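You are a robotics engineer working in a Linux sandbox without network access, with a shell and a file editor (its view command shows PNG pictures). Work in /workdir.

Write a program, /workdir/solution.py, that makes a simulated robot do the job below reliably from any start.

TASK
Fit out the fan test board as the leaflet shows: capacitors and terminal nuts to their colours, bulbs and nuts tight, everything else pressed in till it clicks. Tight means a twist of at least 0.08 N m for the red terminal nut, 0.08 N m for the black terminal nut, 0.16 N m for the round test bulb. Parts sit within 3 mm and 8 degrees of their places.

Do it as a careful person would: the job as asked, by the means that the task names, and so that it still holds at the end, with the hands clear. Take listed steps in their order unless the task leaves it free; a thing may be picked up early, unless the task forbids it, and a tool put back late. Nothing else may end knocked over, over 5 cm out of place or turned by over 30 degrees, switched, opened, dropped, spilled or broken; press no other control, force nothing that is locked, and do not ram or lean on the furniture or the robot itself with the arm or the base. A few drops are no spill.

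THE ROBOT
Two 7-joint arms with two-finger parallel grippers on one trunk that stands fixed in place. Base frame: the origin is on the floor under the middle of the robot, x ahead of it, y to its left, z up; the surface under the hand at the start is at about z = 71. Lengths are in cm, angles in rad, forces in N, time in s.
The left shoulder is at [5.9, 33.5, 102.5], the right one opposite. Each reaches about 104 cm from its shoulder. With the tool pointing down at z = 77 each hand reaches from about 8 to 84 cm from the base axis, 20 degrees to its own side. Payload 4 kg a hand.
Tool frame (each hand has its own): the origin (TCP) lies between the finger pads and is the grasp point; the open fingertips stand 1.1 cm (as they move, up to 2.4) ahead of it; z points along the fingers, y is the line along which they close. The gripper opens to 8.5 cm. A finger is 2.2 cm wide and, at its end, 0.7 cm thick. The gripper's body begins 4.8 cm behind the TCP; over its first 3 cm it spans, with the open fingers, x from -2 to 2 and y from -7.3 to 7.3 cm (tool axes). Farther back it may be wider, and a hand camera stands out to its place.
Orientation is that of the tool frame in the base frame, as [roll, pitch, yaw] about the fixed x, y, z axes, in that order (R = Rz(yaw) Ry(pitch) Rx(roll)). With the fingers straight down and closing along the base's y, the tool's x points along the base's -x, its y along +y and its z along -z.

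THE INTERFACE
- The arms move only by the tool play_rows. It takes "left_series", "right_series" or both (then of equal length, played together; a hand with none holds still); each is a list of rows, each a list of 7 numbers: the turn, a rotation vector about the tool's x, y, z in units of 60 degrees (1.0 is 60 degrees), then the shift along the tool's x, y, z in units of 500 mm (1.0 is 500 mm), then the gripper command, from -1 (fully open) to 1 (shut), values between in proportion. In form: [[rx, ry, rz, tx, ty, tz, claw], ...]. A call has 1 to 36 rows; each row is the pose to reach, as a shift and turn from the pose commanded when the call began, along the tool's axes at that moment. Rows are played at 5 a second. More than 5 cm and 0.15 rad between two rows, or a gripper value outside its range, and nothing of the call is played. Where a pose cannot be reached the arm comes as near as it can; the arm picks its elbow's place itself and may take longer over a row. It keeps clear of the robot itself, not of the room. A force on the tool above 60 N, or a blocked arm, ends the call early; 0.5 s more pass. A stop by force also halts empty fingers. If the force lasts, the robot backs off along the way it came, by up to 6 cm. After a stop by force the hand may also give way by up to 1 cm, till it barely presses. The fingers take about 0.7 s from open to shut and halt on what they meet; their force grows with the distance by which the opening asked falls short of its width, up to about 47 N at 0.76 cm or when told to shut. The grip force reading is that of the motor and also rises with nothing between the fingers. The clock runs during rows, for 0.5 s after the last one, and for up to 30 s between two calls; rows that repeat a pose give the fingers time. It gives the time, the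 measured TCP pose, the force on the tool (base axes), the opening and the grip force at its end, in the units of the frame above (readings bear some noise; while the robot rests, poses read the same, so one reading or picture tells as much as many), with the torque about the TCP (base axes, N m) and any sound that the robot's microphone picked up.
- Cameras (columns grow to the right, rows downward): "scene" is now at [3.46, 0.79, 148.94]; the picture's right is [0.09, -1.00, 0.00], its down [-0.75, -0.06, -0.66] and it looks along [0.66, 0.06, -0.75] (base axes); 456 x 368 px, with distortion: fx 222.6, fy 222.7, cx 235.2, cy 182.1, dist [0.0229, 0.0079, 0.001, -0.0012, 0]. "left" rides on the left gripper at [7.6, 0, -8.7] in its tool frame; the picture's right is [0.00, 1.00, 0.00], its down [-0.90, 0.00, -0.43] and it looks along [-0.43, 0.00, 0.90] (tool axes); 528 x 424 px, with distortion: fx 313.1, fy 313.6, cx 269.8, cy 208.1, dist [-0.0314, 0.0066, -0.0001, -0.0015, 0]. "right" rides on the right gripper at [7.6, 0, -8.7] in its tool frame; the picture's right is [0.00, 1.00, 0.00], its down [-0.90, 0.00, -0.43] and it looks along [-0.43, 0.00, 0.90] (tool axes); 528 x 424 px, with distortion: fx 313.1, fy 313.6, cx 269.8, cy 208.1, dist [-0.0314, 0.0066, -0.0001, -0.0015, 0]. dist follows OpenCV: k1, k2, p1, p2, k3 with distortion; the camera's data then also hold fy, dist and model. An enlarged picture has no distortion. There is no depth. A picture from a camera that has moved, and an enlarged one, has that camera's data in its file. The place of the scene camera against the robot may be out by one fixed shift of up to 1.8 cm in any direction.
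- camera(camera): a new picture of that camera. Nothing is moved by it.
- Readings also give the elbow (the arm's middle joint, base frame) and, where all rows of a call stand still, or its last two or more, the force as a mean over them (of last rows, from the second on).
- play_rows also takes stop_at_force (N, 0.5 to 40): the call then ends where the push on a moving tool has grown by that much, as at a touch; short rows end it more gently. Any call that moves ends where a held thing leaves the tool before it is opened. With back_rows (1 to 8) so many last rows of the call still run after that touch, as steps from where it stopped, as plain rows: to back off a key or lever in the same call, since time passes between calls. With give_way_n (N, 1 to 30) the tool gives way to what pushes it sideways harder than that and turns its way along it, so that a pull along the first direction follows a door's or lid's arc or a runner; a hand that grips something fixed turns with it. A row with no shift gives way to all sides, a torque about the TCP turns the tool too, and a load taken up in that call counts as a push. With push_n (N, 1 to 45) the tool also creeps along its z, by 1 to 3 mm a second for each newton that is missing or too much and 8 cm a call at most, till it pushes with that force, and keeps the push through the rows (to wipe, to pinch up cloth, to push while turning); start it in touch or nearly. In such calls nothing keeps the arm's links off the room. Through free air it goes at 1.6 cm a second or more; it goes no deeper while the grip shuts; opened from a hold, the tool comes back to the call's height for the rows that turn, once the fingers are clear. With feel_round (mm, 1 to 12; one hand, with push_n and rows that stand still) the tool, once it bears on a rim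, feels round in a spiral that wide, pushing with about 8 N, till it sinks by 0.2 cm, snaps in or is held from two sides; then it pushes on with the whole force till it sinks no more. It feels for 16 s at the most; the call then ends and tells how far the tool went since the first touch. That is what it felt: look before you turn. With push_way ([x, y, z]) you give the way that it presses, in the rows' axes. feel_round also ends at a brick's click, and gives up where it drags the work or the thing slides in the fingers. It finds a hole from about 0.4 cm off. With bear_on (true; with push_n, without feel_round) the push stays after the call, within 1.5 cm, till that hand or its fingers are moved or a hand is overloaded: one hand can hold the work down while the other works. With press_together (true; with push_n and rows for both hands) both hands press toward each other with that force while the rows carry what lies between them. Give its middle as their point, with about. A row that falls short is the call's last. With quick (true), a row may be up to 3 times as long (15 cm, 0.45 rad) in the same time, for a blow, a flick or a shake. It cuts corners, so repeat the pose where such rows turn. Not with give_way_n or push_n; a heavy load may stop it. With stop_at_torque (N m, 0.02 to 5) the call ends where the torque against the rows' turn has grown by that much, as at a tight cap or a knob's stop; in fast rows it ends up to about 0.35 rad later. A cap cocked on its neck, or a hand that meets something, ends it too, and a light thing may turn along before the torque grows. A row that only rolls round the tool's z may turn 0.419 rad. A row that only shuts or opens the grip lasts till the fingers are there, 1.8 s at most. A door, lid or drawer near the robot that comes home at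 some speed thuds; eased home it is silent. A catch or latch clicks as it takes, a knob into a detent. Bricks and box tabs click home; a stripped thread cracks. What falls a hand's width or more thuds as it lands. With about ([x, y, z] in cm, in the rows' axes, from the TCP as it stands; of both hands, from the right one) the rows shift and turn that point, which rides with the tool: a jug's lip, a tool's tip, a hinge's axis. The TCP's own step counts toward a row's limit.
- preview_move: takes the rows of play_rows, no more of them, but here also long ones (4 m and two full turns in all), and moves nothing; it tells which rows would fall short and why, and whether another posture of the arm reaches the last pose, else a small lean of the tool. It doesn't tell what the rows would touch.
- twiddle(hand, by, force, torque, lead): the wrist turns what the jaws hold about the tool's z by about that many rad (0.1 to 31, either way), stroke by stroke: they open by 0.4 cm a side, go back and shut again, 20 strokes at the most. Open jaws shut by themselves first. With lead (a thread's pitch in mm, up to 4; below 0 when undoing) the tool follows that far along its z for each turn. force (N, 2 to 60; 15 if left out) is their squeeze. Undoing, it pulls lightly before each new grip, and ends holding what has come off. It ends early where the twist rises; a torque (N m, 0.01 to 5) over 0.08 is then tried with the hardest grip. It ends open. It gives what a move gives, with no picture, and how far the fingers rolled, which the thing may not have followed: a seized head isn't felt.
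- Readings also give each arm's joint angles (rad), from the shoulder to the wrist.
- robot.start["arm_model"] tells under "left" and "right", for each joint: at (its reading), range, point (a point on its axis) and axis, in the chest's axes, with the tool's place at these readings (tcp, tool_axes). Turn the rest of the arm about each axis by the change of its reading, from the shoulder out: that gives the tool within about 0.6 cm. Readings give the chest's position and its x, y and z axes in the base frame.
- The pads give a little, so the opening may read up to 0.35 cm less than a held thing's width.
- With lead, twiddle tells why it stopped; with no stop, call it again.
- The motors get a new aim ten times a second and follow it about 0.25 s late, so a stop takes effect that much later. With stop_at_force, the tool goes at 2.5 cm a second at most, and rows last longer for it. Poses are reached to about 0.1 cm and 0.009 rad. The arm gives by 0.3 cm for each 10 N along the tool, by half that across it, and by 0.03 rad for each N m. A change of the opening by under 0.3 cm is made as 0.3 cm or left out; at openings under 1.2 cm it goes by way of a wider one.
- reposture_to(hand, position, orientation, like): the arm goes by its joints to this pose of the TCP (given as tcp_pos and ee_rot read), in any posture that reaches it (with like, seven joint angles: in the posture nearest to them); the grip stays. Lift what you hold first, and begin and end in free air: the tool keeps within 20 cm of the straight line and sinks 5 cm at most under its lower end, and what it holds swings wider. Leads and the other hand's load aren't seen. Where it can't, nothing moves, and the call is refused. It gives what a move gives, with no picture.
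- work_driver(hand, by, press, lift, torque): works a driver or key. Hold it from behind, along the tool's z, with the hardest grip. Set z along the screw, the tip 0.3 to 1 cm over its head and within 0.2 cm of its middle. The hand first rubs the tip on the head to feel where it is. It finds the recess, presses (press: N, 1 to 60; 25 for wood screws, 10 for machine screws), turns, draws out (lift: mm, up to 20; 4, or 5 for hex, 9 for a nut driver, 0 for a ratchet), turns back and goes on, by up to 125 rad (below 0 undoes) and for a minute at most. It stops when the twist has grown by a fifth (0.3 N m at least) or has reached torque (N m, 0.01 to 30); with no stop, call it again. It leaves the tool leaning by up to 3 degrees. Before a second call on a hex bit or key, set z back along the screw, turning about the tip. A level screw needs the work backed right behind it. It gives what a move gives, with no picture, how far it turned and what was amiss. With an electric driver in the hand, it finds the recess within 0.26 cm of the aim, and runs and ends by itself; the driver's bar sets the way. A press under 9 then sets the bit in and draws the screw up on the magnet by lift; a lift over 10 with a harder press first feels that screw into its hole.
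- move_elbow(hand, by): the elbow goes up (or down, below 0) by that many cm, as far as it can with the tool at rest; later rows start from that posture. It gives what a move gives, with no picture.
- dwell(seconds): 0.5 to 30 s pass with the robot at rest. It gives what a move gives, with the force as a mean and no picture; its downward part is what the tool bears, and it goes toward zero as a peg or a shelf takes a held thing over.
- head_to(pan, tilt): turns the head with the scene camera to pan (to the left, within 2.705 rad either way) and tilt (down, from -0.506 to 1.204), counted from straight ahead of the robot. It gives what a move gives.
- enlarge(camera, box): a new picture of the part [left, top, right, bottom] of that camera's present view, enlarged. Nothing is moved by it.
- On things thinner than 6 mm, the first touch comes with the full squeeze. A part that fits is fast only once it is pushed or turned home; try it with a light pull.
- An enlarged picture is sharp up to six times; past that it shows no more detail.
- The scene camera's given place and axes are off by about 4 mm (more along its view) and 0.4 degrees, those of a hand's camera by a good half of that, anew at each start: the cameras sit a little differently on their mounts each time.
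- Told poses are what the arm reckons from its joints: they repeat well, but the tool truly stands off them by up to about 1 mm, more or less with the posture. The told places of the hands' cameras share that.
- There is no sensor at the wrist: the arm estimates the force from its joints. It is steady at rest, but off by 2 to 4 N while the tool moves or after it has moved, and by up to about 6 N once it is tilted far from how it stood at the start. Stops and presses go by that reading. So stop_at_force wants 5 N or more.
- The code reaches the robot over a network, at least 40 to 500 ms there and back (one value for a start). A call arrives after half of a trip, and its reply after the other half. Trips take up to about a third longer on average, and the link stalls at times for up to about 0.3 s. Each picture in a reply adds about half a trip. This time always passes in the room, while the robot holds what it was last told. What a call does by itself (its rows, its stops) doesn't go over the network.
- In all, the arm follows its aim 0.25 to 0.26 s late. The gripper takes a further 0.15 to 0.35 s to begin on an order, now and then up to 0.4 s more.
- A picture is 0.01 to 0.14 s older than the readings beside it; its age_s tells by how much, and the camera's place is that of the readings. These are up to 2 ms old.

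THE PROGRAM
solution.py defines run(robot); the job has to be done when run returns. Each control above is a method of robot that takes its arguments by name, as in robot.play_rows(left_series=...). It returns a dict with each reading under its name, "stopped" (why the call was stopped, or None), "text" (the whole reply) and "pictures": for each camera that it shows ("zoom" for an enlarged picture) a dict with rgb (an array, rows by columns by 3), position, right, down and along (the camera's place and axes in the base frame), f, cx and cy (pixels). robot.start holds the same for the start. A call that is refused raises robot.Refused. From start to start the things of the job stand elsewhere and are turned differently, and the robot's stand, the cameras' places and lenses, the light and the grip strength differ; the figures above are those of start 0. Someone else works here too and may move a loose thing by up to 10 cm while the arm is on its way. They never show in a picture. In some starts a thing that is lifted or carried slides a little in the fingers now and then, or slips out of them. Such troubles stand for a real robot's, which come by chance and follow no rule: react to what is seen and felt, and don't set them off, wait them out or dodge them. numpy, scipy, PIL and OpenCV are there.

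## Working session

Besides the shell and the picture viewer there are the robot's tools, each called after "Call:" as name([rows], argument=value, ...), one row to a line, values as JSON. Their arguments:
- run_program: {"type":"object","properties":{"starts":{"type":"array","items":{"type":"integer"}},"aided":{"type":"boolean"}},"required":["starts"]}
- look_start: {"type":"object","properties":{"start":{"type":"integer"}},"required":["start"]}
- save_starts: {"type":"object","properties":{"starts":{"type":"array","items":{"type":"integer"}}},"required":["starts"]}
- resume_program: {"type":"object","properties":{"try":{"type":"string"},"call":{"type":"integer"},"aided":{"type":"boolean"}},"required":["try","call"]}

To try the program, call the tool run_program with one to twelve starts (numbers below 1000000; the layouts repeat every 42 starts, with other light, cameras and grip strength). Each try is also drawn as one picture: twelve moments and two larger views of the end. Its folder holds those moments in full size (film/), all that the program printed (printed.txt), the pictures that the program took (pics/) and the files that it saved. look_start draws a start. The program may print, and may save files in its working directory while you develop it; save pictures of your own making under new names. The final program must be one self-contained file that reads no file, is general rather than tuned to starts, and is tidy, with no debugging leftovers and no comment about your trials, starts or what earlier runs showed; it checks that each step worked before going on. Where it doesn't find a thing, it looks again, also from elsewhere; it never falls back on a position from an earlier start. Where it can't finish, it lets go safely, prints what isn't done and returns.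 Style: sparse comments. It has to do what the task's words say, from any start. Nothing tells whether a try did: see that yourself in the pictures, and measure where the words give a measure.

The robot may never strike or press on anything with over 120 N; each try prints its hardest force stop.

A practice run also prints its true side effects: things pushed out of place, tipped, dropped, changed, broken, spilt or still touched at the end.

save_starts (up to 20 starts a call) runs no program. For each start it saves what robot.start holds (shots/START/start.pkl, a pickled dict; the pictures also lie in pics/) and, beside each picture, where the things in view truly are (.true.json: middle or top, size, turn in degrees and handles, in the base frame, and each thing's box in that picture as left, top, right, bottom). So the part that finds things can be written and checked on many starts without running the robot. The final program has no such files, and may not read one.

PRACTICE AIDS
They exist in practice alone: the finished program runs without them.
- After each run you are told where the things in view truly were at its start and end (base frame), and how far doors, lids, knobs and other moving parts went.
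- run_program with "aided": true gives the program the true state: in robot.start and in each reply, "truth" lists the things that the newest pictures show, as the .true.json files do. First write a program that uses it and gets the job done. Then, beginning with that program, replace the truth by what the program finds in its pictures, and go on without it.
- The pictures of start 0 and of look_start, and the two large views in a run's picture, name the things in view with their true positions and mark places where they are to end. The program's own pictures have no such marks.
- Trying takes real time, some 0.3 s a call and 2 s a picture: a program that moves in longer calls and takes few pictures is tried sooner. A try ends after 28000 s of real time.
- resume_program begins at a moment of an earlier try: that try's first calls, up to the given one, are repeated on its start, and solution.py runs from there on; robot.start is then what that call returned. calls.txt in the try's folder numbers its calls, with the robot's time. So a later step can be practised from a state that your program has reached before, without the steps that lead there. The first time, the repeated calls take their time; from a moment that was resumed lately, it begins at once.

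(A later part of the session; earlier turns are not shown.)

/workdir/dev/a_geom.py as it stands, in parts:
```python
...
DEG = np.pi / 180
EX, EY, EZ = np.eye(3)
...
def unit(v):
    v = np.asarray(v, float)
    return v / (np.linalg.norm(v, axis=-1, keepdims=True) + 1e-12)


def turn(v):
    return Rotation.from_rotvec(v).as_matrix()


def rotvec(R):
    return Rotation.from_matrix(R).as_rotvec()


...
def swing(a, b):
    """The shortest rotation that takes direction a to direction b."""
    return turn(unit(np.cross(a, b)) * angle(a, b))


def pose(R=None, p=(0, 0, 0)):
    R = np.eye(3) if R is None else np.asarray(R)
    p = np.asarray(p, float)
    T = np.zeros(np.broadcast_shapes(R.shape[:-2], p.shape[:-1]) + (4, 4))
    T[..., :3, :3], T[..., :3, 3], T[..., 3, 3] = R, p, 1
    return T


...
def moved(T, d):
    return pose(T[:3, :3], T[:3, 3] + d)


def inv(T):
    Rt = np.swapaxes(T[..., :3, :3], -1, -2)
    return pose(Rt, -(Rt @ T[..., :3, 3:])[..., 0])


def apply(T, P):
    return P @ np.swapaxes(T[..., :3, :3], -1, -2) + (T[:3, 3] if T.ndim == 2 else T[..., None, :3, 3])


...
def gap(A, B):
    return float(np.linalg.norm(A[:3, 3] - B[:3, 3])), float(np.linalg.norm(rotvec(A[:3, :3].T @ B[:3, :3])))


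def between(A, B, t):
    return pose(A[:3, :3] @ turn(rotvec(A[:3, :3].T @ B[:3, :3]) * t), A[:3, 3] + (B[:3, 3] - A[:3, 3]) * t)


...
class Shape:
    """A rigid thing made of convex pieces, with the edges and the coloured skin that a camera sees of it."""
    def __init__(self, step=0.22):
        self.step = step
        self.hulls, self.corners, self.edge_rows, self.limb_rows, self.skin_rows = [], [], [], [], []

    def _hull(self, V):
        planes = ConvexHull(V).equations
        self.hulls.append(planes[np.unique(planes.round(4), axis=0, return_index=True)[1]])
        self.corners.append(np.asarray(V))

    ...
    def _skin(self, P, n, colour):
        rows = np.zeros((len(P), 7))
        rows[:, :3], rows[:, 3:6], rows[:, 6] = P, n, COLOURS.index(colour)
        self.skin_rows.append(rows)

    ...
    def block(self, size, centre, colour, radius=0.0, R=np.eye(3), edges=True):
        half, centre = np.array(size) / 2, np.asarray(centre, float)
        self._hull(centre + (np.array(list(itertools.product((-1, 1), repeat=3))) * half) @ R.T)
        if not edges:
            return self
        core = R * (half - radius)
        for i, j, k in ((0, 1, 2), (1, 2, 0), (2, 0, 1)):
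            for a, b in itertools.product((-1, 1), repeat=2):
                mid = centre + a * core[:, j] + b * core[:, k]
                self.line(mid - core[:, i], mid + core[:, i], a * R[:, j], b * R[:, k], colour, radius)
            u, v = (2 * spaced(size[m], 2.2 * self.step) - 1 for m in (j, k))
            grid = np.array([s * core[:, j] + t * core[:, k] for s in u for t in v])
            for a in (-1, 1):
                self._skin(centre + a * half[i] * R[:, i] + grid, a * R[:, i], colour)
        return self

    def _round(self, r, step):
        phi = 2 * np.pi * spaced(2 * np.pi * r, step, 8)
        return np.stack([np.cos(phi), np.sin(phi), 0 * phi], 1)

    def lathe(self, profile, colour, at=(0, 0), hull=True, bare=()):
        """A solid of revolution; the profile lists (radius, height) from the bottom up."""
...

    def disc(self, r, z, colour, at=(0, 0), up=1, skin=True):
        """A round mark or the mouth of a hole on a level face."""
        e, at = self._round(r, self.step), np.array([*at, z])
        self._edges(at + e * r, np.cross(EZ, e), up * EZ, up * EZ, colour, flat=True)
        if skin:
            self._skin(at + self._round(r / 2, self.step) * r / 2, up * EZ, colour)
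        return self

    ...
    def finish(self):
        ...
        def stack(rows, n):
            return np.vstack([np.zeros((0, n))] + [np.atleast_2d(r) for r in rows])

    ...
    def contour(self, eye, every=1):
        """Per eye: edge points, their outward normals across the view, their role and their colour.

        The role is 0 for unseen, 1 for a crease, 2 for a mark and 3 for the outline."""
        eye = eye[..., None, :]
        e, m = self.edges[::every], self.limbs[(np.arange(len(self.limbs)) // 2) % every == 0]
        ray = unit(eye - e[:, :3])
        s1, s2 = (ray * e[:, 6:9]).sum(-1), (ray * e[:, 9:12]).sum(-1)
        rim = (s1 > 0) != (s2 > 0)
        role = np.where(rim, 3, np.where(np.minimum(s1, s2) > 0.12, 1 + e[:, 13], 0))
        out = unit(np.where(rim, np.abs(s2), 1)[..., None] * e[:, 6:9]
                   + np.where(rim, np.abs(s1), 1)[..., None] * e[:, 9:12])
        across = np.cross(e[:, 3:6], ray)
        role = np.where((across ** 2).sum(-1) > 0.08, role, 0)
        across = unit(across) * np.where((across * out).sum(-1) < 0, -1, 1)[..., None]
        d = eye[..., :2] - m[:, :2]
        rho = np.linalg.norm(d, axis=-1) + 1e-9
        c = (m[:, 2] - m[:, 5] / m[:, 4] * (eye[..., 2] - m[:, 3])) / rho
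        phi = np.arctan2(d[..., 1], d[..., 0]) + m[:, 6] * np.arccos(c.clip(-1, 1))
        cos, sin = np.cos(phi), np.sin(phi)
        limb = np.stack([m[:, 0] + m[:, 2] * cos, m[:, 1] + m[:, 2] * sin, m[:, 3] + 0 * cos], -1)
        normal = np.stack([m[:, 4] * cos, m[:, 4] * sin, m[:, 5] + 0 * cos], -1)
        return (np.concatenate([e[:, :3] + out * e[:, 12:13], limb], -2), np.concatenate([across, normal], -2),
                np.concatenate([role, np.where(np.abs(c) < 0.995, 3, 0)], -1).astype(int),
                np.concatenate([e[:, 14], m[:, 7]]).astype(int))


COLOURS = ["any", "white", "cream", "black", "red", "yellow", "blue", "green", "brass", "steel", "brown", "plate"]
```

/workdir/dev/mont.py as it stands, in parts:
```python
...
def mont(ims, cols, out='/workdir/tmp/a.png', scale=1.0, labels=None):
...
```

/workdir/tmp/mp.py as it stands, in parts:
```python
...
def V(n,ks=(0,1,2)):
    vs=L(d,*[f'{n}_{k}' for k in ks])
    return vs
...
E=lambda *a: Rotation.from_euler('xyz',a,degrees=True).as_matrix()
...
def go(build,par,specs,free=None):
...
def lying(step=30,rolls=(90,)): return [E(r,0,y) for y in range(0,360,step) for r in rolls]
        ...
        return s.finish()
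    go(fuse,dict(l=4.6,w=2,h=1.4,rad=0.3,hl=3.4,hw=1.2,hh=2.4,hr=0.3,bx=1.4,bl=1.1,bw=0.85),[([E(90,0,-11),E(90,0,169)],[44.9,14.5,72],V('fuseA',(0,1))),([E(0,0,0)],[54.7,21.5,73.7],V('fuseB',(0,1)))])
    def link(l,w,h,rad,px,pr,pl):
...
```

View /workdir/tmp/b.png

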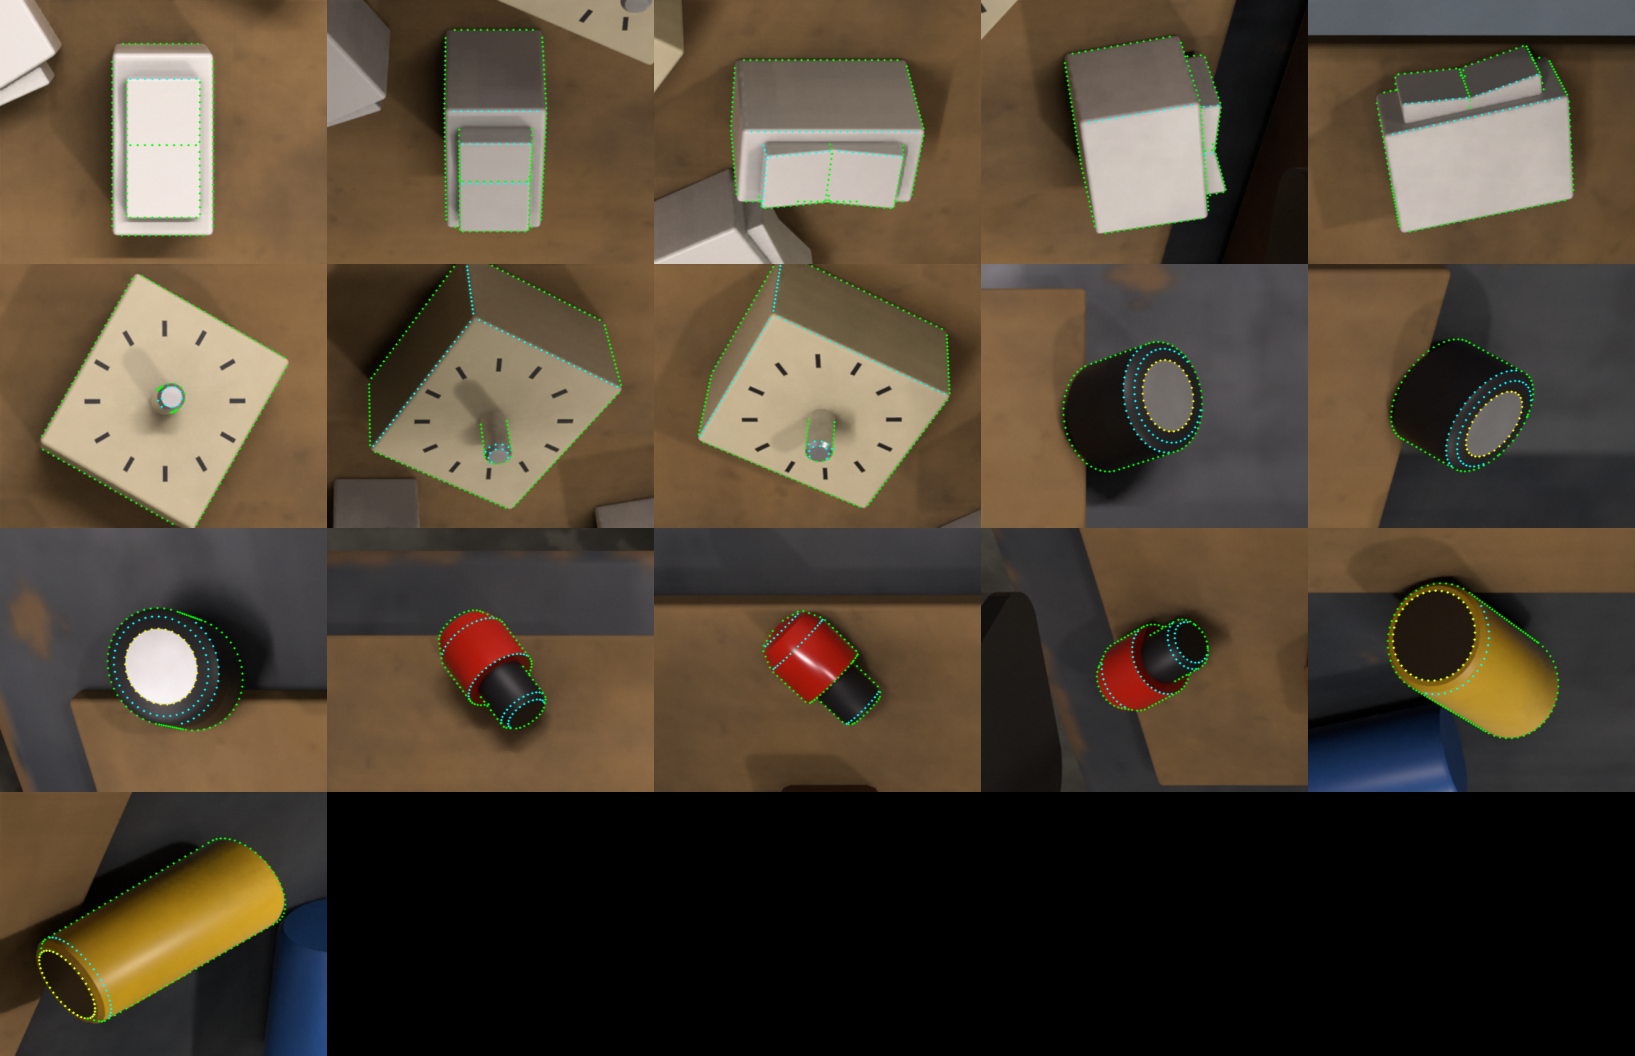

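View /workdir/tmp/a.png

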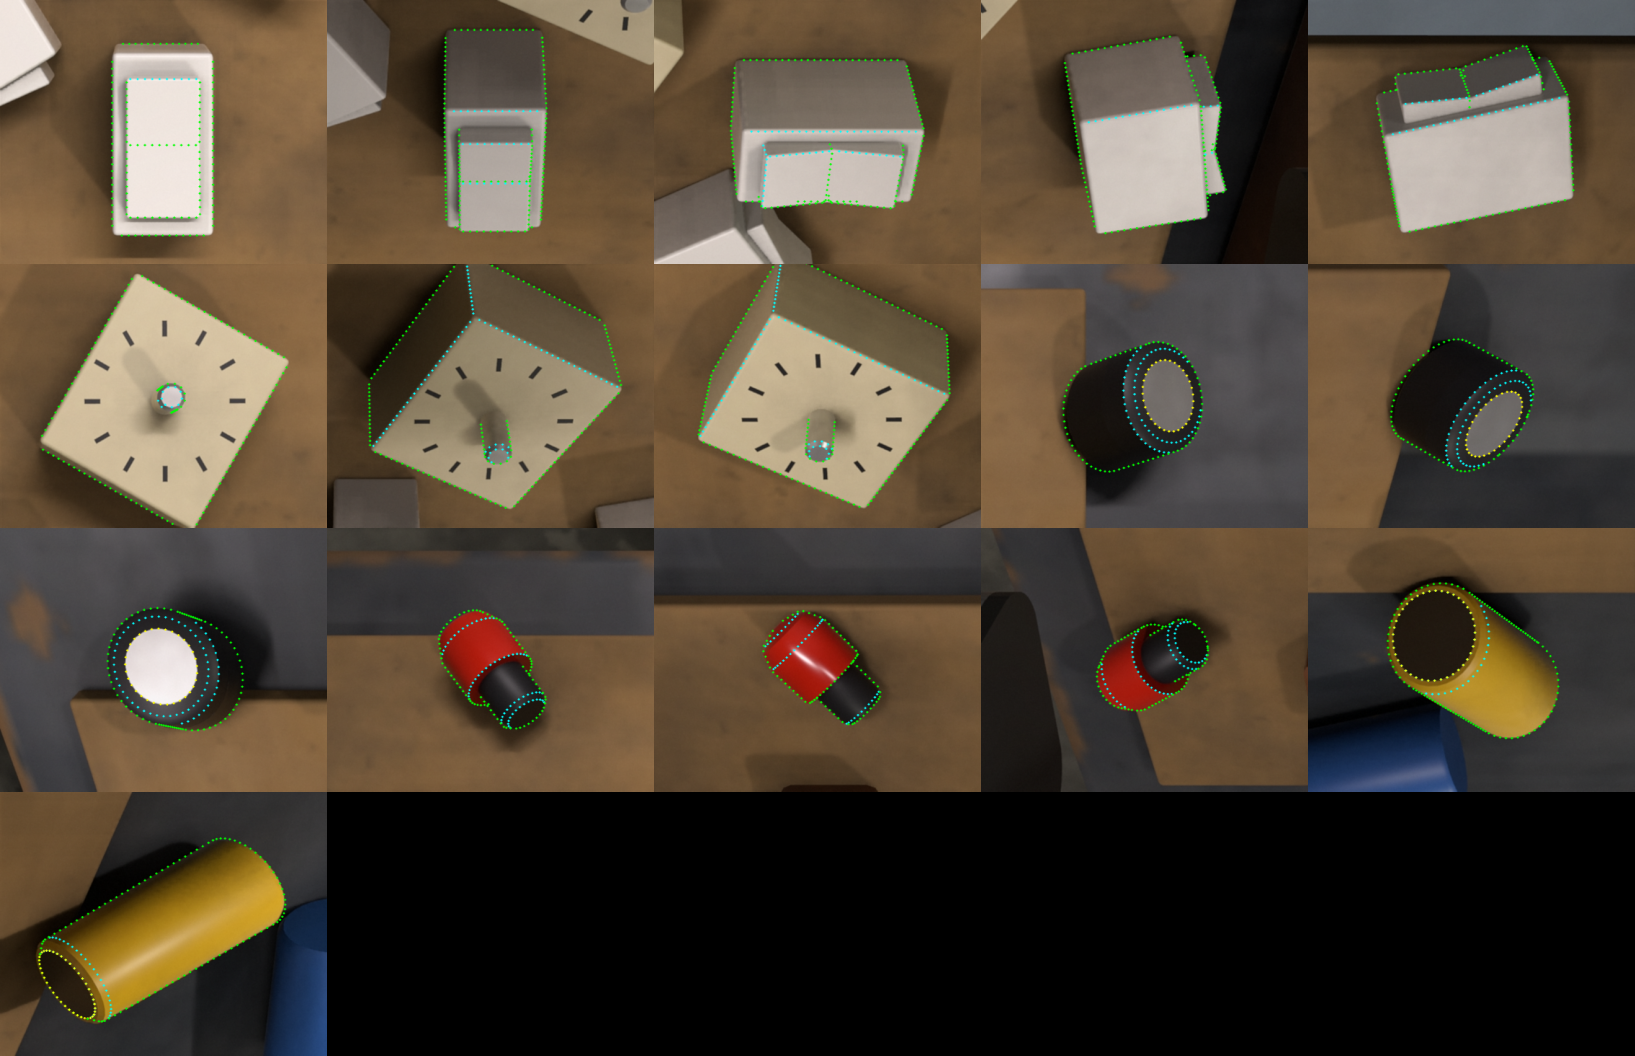

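```bash
cd /workdir && python3 - <<'EOF'
s=open('dev/a_geom.py').read()
s=s.replace("""        self._hull(centre + (np.array(list(itertools.product((-1, 1), repeat=3))) * half) @ R.T)
""","""        signs = np.array(list(itertools.product((-1, 1), repeat=3)))
        bevels = np.eye(3) if radius else [0]
        self._hull(centre + np.concatenate([signs * (half - radius + radius * b) for b in bevels]) @ R.T)
""")
open('dev/a_geom.py','w').write(s)
EOF
python3 tmp/mp.py l
```

```text
rms 0.0038 n 454 {'l': 4.613, 'w': 1.998, 'h': 1.405, 'rad': 0.296, 'hl': 3.373, 'hw': 1.183, 'hh': 2.397, 'hr': 0.254, 'bx': 1.406, 'bl': 1.049, 'bw': 0.786}
    [45.09 14.8  71.89] [ 90.3   0.1 -10.8]
    [54.82 21.23 73.  ] [ 0.   0.5 -0. ]
rms 0.0046 n 208 {'l': 3.166, 'w': 1.49, 'h': 2.209, 'rad': 0.283, 'px': 0.959, 'pr': 0.184, 'pl': 1.192}
    [49.5  38.87 72.36] [90.5  0.5 50.4]
    [41.78 22.39 72.91] [  95.3   20.8 -151.7]
rms 0.0073 n 29 {'r': 1.083, 'h': 1.306, 'ri': 0.435}
    [42.28 27.91 71.84] [-5.3  2.3 -0.5]
    [48.9  20.94 71.83] [-16.5 -23.5   5.1]
rms 0.0065 n 54 {'R': 2.235, 'zc': 5.316, 'rb': 1.324, 'hb': 2.358, 'rn': 1.256, 'zn': 3.576, 'r0': 0.616, 'z0': 0.635, 'r1': 1.325}
    [51.82 28.84 72.66] [ 71.4   1.9 -98.1]
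    [62.56 34.66 72.67] [  4.9 -17.3  -1.4]
```

View /workdir/tmp/a.png

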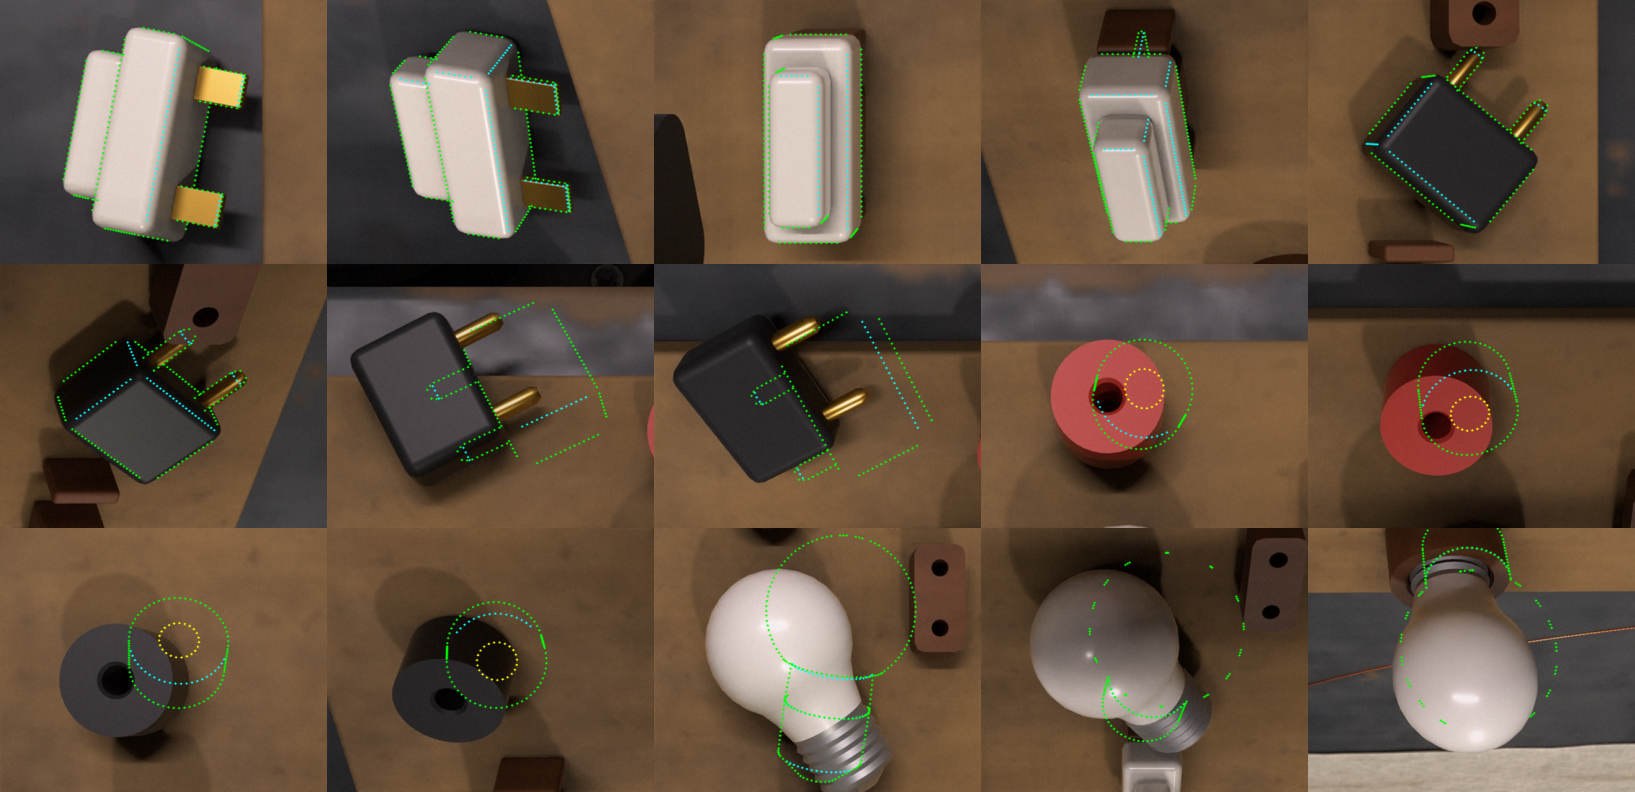

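```bash
cd /workdir && python3 - <<'EOF'
s=open('dev/a_geom.py').read()
s=s.replace("""        self.hulls, self.corners, self.edge_rows, self.limb_rows, self.skin_rows = [], [], [], [], []
""","""        self.hulls, self.corners, self.edge_rows, self.limb_rows, self.skin_rows = [], [], [], [], []
        self.globe = None
""")
s=s.replace("""    def disc(self""","""    def ball(self, r, z, colour):
        k = np.arange(160) + 0.5
        up, phi = 1 - k / 80, k * np.pi * (3 - 5 ** 0.5)
        n = np.stack([np.sqrt(1 - up ** 2) * np.cos(phi), np.sqrt(1 - up ** 2) * np.sin(phi), up], 1)
        self._hull(n * r + z * EZ)
        self._skin(n * r + z * EZ, n, colour)
        self.globe = (r, z * EZ, COLOURS.index(colour))
        return self

    def disc(self""")
old=s[s.index("        return (np.concatenate([e[:, :3] + out * e[:, 12:13], limb], -2)"):s.index("COLOURS = [")]
new="""        found = [(e[:, :3] + out * e[:, 12:13], across, role, e[:, 14]),
                 (limb, normal, np.where(np.abs(c) < 0.995, 3, 0), m[:, 7])]
        if self.globe:
            r, centre, colour = self.globe
            ray, ring = unit(eye - centre), self._round(r, self.step * every)
            side = unit(np.cross(ray, [0.013, 0.007, 1]))
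            s = r / np.linalg.norm(eye - centre, axis=-1, keepdims=True)
            normal = (ring[:, :1] * side + ring[:, 1:2] * np.cross(ray, side)) * np.sqrt(1 - s * s) + ray * s
            limb = centre + r * normal
            found.append((limb, normal, np.where(normal[..., 2] > -0.75, 3, 0), np.full(len(ring), colour)))
        P, M, role, colour = zip(*found)
        return (np.concatenate(P, -2), np.concatenate(M, -2),
                np.concatenate(role, -1).astype(int), np.concatenate(colour).astype(int))


"""
s=s.replace(old,new)
open('dev/a_geom.py','w').write(s)
s=open('tmp/mp.py').read()
s=s[:s.index("    go(fuse,")]+'''
    def tri(vs,uvs):
        A=0;b=0
        for v,uv in zip(vs,uvs):
            d=unit(v.R@[(uv[0]/0.62-v.cx)/v.f,(uv[1]/0.62-v.cy)/v.f,1]); M=np.eye(3)-np.outer(d,d); A=A+M; b=b+M@v.p
        p=np.linalg.solve(A,b); print('tri',p.round(2)); return p
    def link(l,w,h,rad,px,pr,pl):
        s=Shape(0.12).block((l,w,h),(0,0,h/2),'black',rad)
        for k in (-1,1): s.lathe([(pr*0.4,-pl),(pr,-pl+0.2),(pr,0.1)],'brass',(k*px,0))
        return s.finish()
    vb=V('linkB',(0,1)); c=tri(vb,[(448-327,388-264),(778-654,385-264)])
    go(link,dict(l=3.2,w=1.4,h=2.2,rad=0.25,px=0.95,pr=0.2,pl=1.3),[([E(90,0,63),E(90,0,243)],[49.9,38.7,72.5],V('linkA',(0,1))),(lying(10),c,vb)])
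    def nut(r,h,ri): return Shape(0.12).lathe([(r,0),(r,h)],'red').disc(ri,h,'any').finish()
    a=V('nutR',(0,1)); b=V('nutK',(0,1))
    go(nut,dict(r=1.1,h=1.4,ri=0.35),[([E(0,0,0)],tri(a,[(1107-981,397-264),(1437-1308,425-264)])-[0,0,0.7],a),([E(0,0,0)],tri(b,[(116,680-528),(449-327,699-528)])-[0,0,0.7],b)])
    def bulb(R,zc,rb,hb,rn,zn,r0,z0,r1):
        return Shape(0.15).lathe([(r0,0),(rb,z0),(rb,hb)],'steel').lathe([(r1,hb),(rn,zn)],'white').ball(R,zc,'white').finish()
    a=V('bulb',(0,1)); c=tri(a,[(779-654,642-528),(1104-981,643-528)]); e=tri(a,[(858-654,762-528),(1175-981,715-528)])
    z=unit(c-e); print(np.linalg.norm(c-e))
    go(bulb,dict(R=2.25,zc=5.6,rb=1.3,hb=2.3,rn=1.65,zn=4.0,r0=0.6,z0=0.5,r1=1.3),[([swing(EZ,z)],c-z*1.65,a),([E(0,0,0)],[62.6,33.9,75.8],V('bulbB',(1,0)))])
mont(ims,4,scale=0.75)
'''
open('tmp/mp.py','w').write(s)
EOF
python3 tmp/mp.py l
```

```text
tri [41.29 21.37 72.31]
rms 0.0057 n 261 {'l': 3.116, 'w': 1.443, 'h': 2.282, 'rad': 0.178, 'px': 0.969, 'pr': 0.181, 'pl': 1.223}
    [49.51 38.85 72.37] [90.5  1.4 50.4]
    [41.12 22.01 72.61] [93.7  4.  25. ]
tri [42.56 27.25 73.25]
tri [49.29 20.01 73.24]
rms 0.0058 n 166 {'r': 1.217, 'h': 1.304, 'ri': 0.323}
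    [42.17 27.31 72.35] [ 2.9 16.2  0.7]
    [49.29 19.73 72.16] [-17.   -2.8   0.1]
tri [47.75 27.67 73.77]
tri [51.47 30.09 73.03]
4.501330816077327
rms 0.0051 n 283 {'R': 2.258, 'zc': 5.467, 'rb': 1.326, 'hb': 2.125, 'rn': 1.658, 'zn': 3.996, 'r0': 0.337, 'z0': 0.65, 'r1': 1.132}
    [52.39 30.43 72.55] [ 69.  -55.5 -41.4]
    [62.69 34.06 71.51] [-2.9 13.8 -0.3]
```

View /workdir/tmp/a.png

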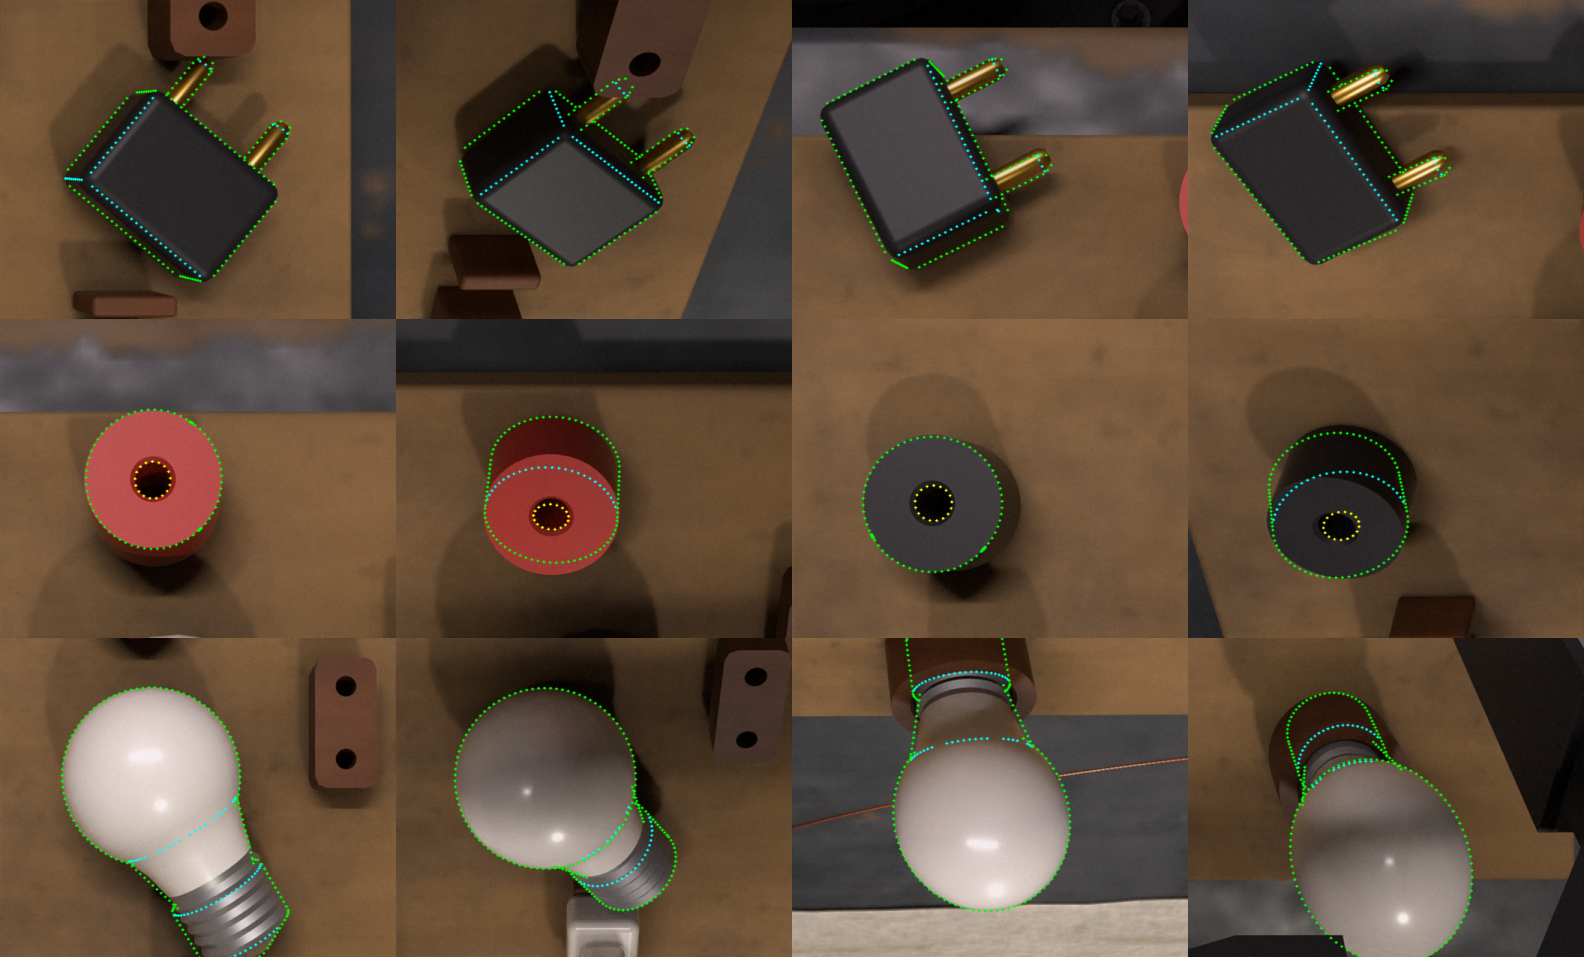

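```bash
cd /workdir
cat > dev/mini.py <<'EOF'
import pickle
DOWN = np.diag([-1.,1.,-1.])
def Rx(a): return turn([a*DEG,0,0])
def Ry(a): return turn([0,a*DEG,0])
def Rz(a): return turn([0,0,a*DEG])
CAM_P = np.array([7.6,0,-8.7]); CAM_R = np.array([[0,1,0],[-0.9026,0,-0.4304],[-0.4304,0,0.9026]]).T
def tip(w): return 1.08+0.95*(np.sqrt(5.715**2-(w/2-0.49)**2)-4.30)
STD=('time','stopped','text','pictures','truth','chest','head')
class H:
    def __init__(s, robot, h):
        s.r=robot; s.h=h; s.last=robot.start; s.claw=-1. if robot.start[h+'_gripper_width']>8 else 1.
    @property
    def T(s): return pose(Rotation.from_euler('xyz', s.last[s.h+'_ee_rot']).as_matrix(), s.last[s.h+'_tcp_pos'])
    def rows(s, Ts):
        I=inv(s.T); return [[float(x) for x in (*(rotvec((I@T)[:3,:3])/(np.pi/3)), *((I@T)[:3,3]/50), s.claw)] for T in Ts]
    def play(s, Ts, tag=None, **kw):
        for i in range(0,len(Ts),36):
            s.last=s.r.play_rows(**{s.h+'_series': s.rows(Ts[i:i+36])}, **kw)
            if s.last['stopped']: break
        s.show(tag, Ts[-1]); return s.last
    def move(s, T, tag=None, dp=4.0, **kw):
        d,a=gap(s.T,T); n=int(max(1,np.ceil(d/dp),np.ceil(a/0.13))); A=s.T
        return s.play([between(A,T,(k+1)/n) for k in range(n)], tag, **kw)
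    def by(s, d, tag=None, **kw): return s.move(moved(s.T,np.array(d,float)), tag, **kw)
    def exact(s,T,tag=None):
        s.move(T); s.move(T,tag)
    def grip(s, w, tag=None):
        s.claw=float(np.clip(1-2*w/8.5,-1,1)); return s.play([s.T], tag)
    def still(s,n,tag=None,**kw): return s.play([s.T]*n, tag, **kw)
    def call(s,name,tag='',**kw):
        s.last=getattr(s.r,name)(**kw); s.show(tag+' '+name)
    def show(s, tag, T=None):
        r,h=s.last,s.h
        extra={k:v for k,v in r.items() if not k.startswith(STD+('left_','right_','left joints allow','right joints allow'))}
        if tag is None and not extra and not r['stopped']: return
        e=(s.T[:3,3]-T[:3,3]).round(2) if T is not None else ''
        print(f"{tag} t{r['time']} p{r[h+'_tcp_pos']} e{e} F{r[h+'_contact_force']} M{r[h+'_moment']} w{r[h+'_gripper_width']} g{r[h+'_grasp_force']}", r['stopped'] or '', extra or '')
    def shot(s,tag,P=None,size=8):
        if P is None: box=[150,130,390,330]
        else:
            T=s.T; R=T[:3,:3]@CAM_R; c=R.T@(np.array(P)-apply(T,CAM_P)); u,v=313*c[0]/c[2]+269.8,313*c[1]/c[2]+208; k=size/c[2]*313/2
            box=[int(x) for x in (max(0,u-k*1.245),max(0,v-k),min(528,u+k*1.245),min(424,v+k))]
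        r=s.r.enlarge(camera=s.h,box=box); pickle.dump(r['pictures']['zoom'],open(f'z_{tag}.pkl','wb'))
        return r
def truth(r,name):
    for t in r.get('truth',[]):
        if name in t['name']: print('   TRUE',t['name'],t['centre'],t['yaw'],t['tilt'],t['foot_top_z'])
EOF
cat dev/a_geom.py dev/mini.py > solution.py; cat >> solution.py <<'EOF'
def run(robot):
    L,R=H(robot,'left'),H(robot,'right')
    L.move(pose(DOWN,[45,35,100]))
    B=np.array([60.6,-1.1,75.5])
    # rocker standing
    g=1.7  # tip height above the part's foot
    zt=lambda foot,w: foot+g+tip(w)
    R.grip(3.6); R.exact(pose(DOWN,[56.3,-28.5,80]),'above')
    R.move(pose(DOWN,[56.3,-28.5,zt(71.8,2.2)]),'down',dp=1,stop_at_force=8)
    R.grip(0,'shut'); R.by([0,0,8],'lift'); truth(R.shot('a0'),'rocker')
    S=B+[0,-13.3,0]
    R.move(pose(DOWN,[*S[:2],zt(78,2.2)])); R.exact(pose(DOWN,[*S[:2],zt(75.9,2.2)]),'hover'); truth(R.shot('a1'),'rocker')
    for k in range(12):
        R.by([0,0,-0.2],f'step{k}')
        if abs(R.last['right_contact_force'][2])>35: break
    truth(R.shot('a2'),'rocker')
    R.still(10,'push20',push_n=20)
    R.still(10,'push40',push_n=40)
    truth(R.shot('a3'),'rocker')
    R.grip(3.4,'open'); R.by([0,0,5],'up'); truth(R.shot('a4',S),'rocker')
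    # regulator
    Rr=Rz(-29.7)@DOWN
    R.grip(5.6); R.move(pose(Rr,[50.14,-25.93,84])); R.exact(pose(Rr,[50.14,-25.93,80]),'above')
    R.move(pose(Rr,[50.14,-25.93,zt(71.8,4)]),'down',dp=1,stop_at_force=8)
    R.grip(0,'shut'); R.by([0,0,10],'lift'); truth(R.shot('b0'),'regulator m')
    S=B+[0,11.2,0]
    Rr=Rz(-90)@DOWN
    R.move(pose(Rr,[*S[:2],zt(81,4)]));  R.exact(pose(Rr,[S[0]+0.15,S[1],zt(75.9,4)]),'hover'); truth(R.shot('b1'),'regulator m')
    R.by([0,0,-1.5],'touch',dp=0.2,stop_at_force=6)
    R.still(10,'feel',push_n=25,feel_round=4); print(R.last['text'])
    truth(R.shot('b2'),'regulator m')
    R.still(10,'push40',push_n=40)
    R.grip(5.2,'open'); R.by([0,0,5],'up'); truth(R.shot('b4',S),'regulator m')
EOF
```

```text
(no output)
```

Call:
run_program(starts=[0], aided=true)

```text
start 0: the program ran to its end; ended at 64 s after 50 calls; force stops 0; side effects: none; picture: runs/007_start0/film.png
truly, at the start (base frame, cm): fan test board middle [60.5, -1.0, 74.7], turned -90.0 degrees; white rocker module middle [56.9, -20.5, 72.9], turned 101.0 degrees; white rocker module middle [56.2, -28.4, 73.3], turned -90.0 degrees; white rocker module middle [54.4, -33.0, 72.9], turned 37.0 degrees; white rocker module middle [69.1, -45.0, 72.6], turned -49.0 degrees; cream regulator module middle [50.0, -25.8, 73.7], turned -30.0 degrees; black regulator knob middle [43.7, -17.8, 72.3], turned -19.0 degrees; red neon lens middle [41.9, -38.0, 72.6], turned -53.0 degrees; white test capacitor middle [76.2, -34.0, 72.2], turned -2.0 degrees; yellow test capacitor middle [69.1, -23.0, 72.6], turned -26.0 degrees; blue test capacitor middle [74.8, -25.1, 72.2], turned -158.0 degrees; green test capacitor middle [78.7, -32.9, 72.2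], turned 176.0 degrees; porcelain fuse carrier middle [44.9, 14.5, 72.0], turned -101.0 degrees; porcelain fuse carrier middle [54.7, 29.5, 73.7], turned -90.0 degrees; porcelain fuse carrier middle [54.7, 21.5, 73.7], turned -90.0 degrees; black shorting link middle [49.9, 38.7, 72.5], turned 153.0 degrees
truly, at the end (base frame, cm): fan test board middle [60.5, -1.0, 74.7], turned -90.0 degrees; white rocker module middle [56.9, -20.5, 72.9], turned 99.0 degrees; white rocker module middle [60.5, -14.3, 76.0], turned -90.0 degrees; white rocker module middle [54.4, -33.0, 72.9], turned 32.0 degrees; cream regulator module middle [60.5, 10.2, 76.3], turned -90.0 degrees; black regulator knob middle [43.7, -17.8, 72.3], turned -18.0 degrees; yellow test capacitor middle [69.1, -23.0, 72.6], turned -26.0 degrees; blue test capacitor middle [74.8, -25.1, 72.2], turned -158.0 degrees; porcelain fuse carrier middle [44.9, 14.5, 72.0], turned -101.0 degrees; porcelain fuse carrier middle [54.7, 29.5, 73.7], turned -90.0 degrees; porcelain fuse carrier middle [54.7, 21.5, 73.7], turned -90.0 degrees; black shorting link middle [49.9, 38.7, 72.5], turned 153.0 degrees; black shorting link middle [41.3, 21.7, 72.5], turned -173.0 degrees; red terminal nut middle [42.5, 27.5, 72.6], turned -123.0 degrees; black terminal nut middle [49.2, 20.3, 72.6], turned -55.0 degrees; round test bulb middle [63.7, 34.5, 75.6], turned -90.0 degrees
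3, 0.02, 0.13] w4.0 g46.6  
lift t42.8 p[50.14, -25.85, 85.78] e[0.01 0.06 0.06] F[-0.6, 0.7, -0.2] M[-0.02, -0.02, 0.18] w4.0 g46.5  
   TRUE cream regulator module [50.0, -25.7, 83.7] -29.0 0 [81.8, 85.7]
hover t49.1 p[60.75, 10.19, 79.7] e[ 0.    0.09 -0.13] F[1.1, 0.6, 0.2] M[-0.09, 0.28, 0.25] w4.0 g46.3  
   TRUE cream regulator module [60.7, 10.4, 77.7] -90.0 0 [75.8, 79.6]
touch t50.9 p[60.81, 10.22, 79.57] e[0.06 0.03 1.37] F[0.1, 1.1, 1.6] M[-0.17, 0.08, 0.29] w4.0 g46.8 stopped in row 5 (right hand): the force on the tool changed by as much as was asked; the commanded pose now lies on the row's line, as far along as the tool got 
feel t57.4 p[60.57, 10.0, 78.29] e[-0.24 -0.22 -1.28] F[0.9, -0.2, 1.6] M[0.02, 0.34, 0.17] w4.0 g46.4 stopped in row 10 (right hand): it sank and bears again, or is held from two sides; the commanded pose is now the measured one {'the right tool went since the first touch': [-0.23, -0.23, -1.22], 'heard': 'snap'}
time: 57.4
left_tcp_pos: [44.99, 34.99, 99.99]
left_ee_rot: [-3.141, 0.0, 3.142]
left_contact_force: [-0.3, 2.3, 2.7]
left_mean force: [-0.63, 1.74, 3.07]
left_moment: [-0.38, 0.14, 0.1]
left_gripper_width: 8.51
left_grasp_force: 0.0
left_joint angles: [-0.62, 0.33, -0.749, 1.714, 0.239, 1.192, 2.948]
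left_elbow: [16.39, 41.3, 142.4]
right_tcp_pos: [60.57, 10.0, 78.29]
right_ee_rot: [3.135, 0.004, 1.571]
right_contact_force: [0.9, -0.2, 1.6]
right_mean force: [-0.07, -0.03, 8.54]
right_moment: [0.02, 0.34, 0.17]
right_gripper_width: 4.0
right_grasp_force: 46.4
right_joint angles: [0.515, 1.258, -0.613, 0.641, 0.604, 1.347, 0.693]
right_elbow: [41.1, -13.9, 115.79]
right joints allow a turn about the tool's z of: [4.014, -2.443]
the right tool went since the first touch: [-0.23, -0.23, -1.22]
chest position: [0.0, -0.0, 102.49]
chest axes: [[1.0, 0.0, 0.0], [0.0, 1.0, 0.0], [0.0, 0.0, 1.0]]
head pan, tilt: [0.087, 0.848]
heard: snap
stopped in row 10 (right hand): it sank and bears again, or is held from two sides; the commanded pose is now the measured one
   TRUE cream regulator module [60.5, 10.2, 76.3] -90.0 0 [74.4, 78.2]
push40 t60.2 p[60.57, 10.0, 78.28] e[ 0.    0.   -0.01] F[-13.3, -11.2, 39.2] M[-0.28, 0.68, 0.16] w4.0 g46.8  
open t62.3 p[60.56, 10.0, 78.27] e[-0.01  0.   -0.01] F[0.1, 1.4, 0.0] M[-0.05, 0.2, 0.17] w5.17 g0.1  
up t63.3 p[60.58, 10.02, 80.27] e[ 0.02  0.02 -3.  ] F[1.2, -0.3, -0.1] M[0.24, 0.4, 0.19] w5.17 g0.0  
   TRUE cream regulator module [60.5, 10.2, 76.3] -90.0 0 [74.4, 78.2]
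```

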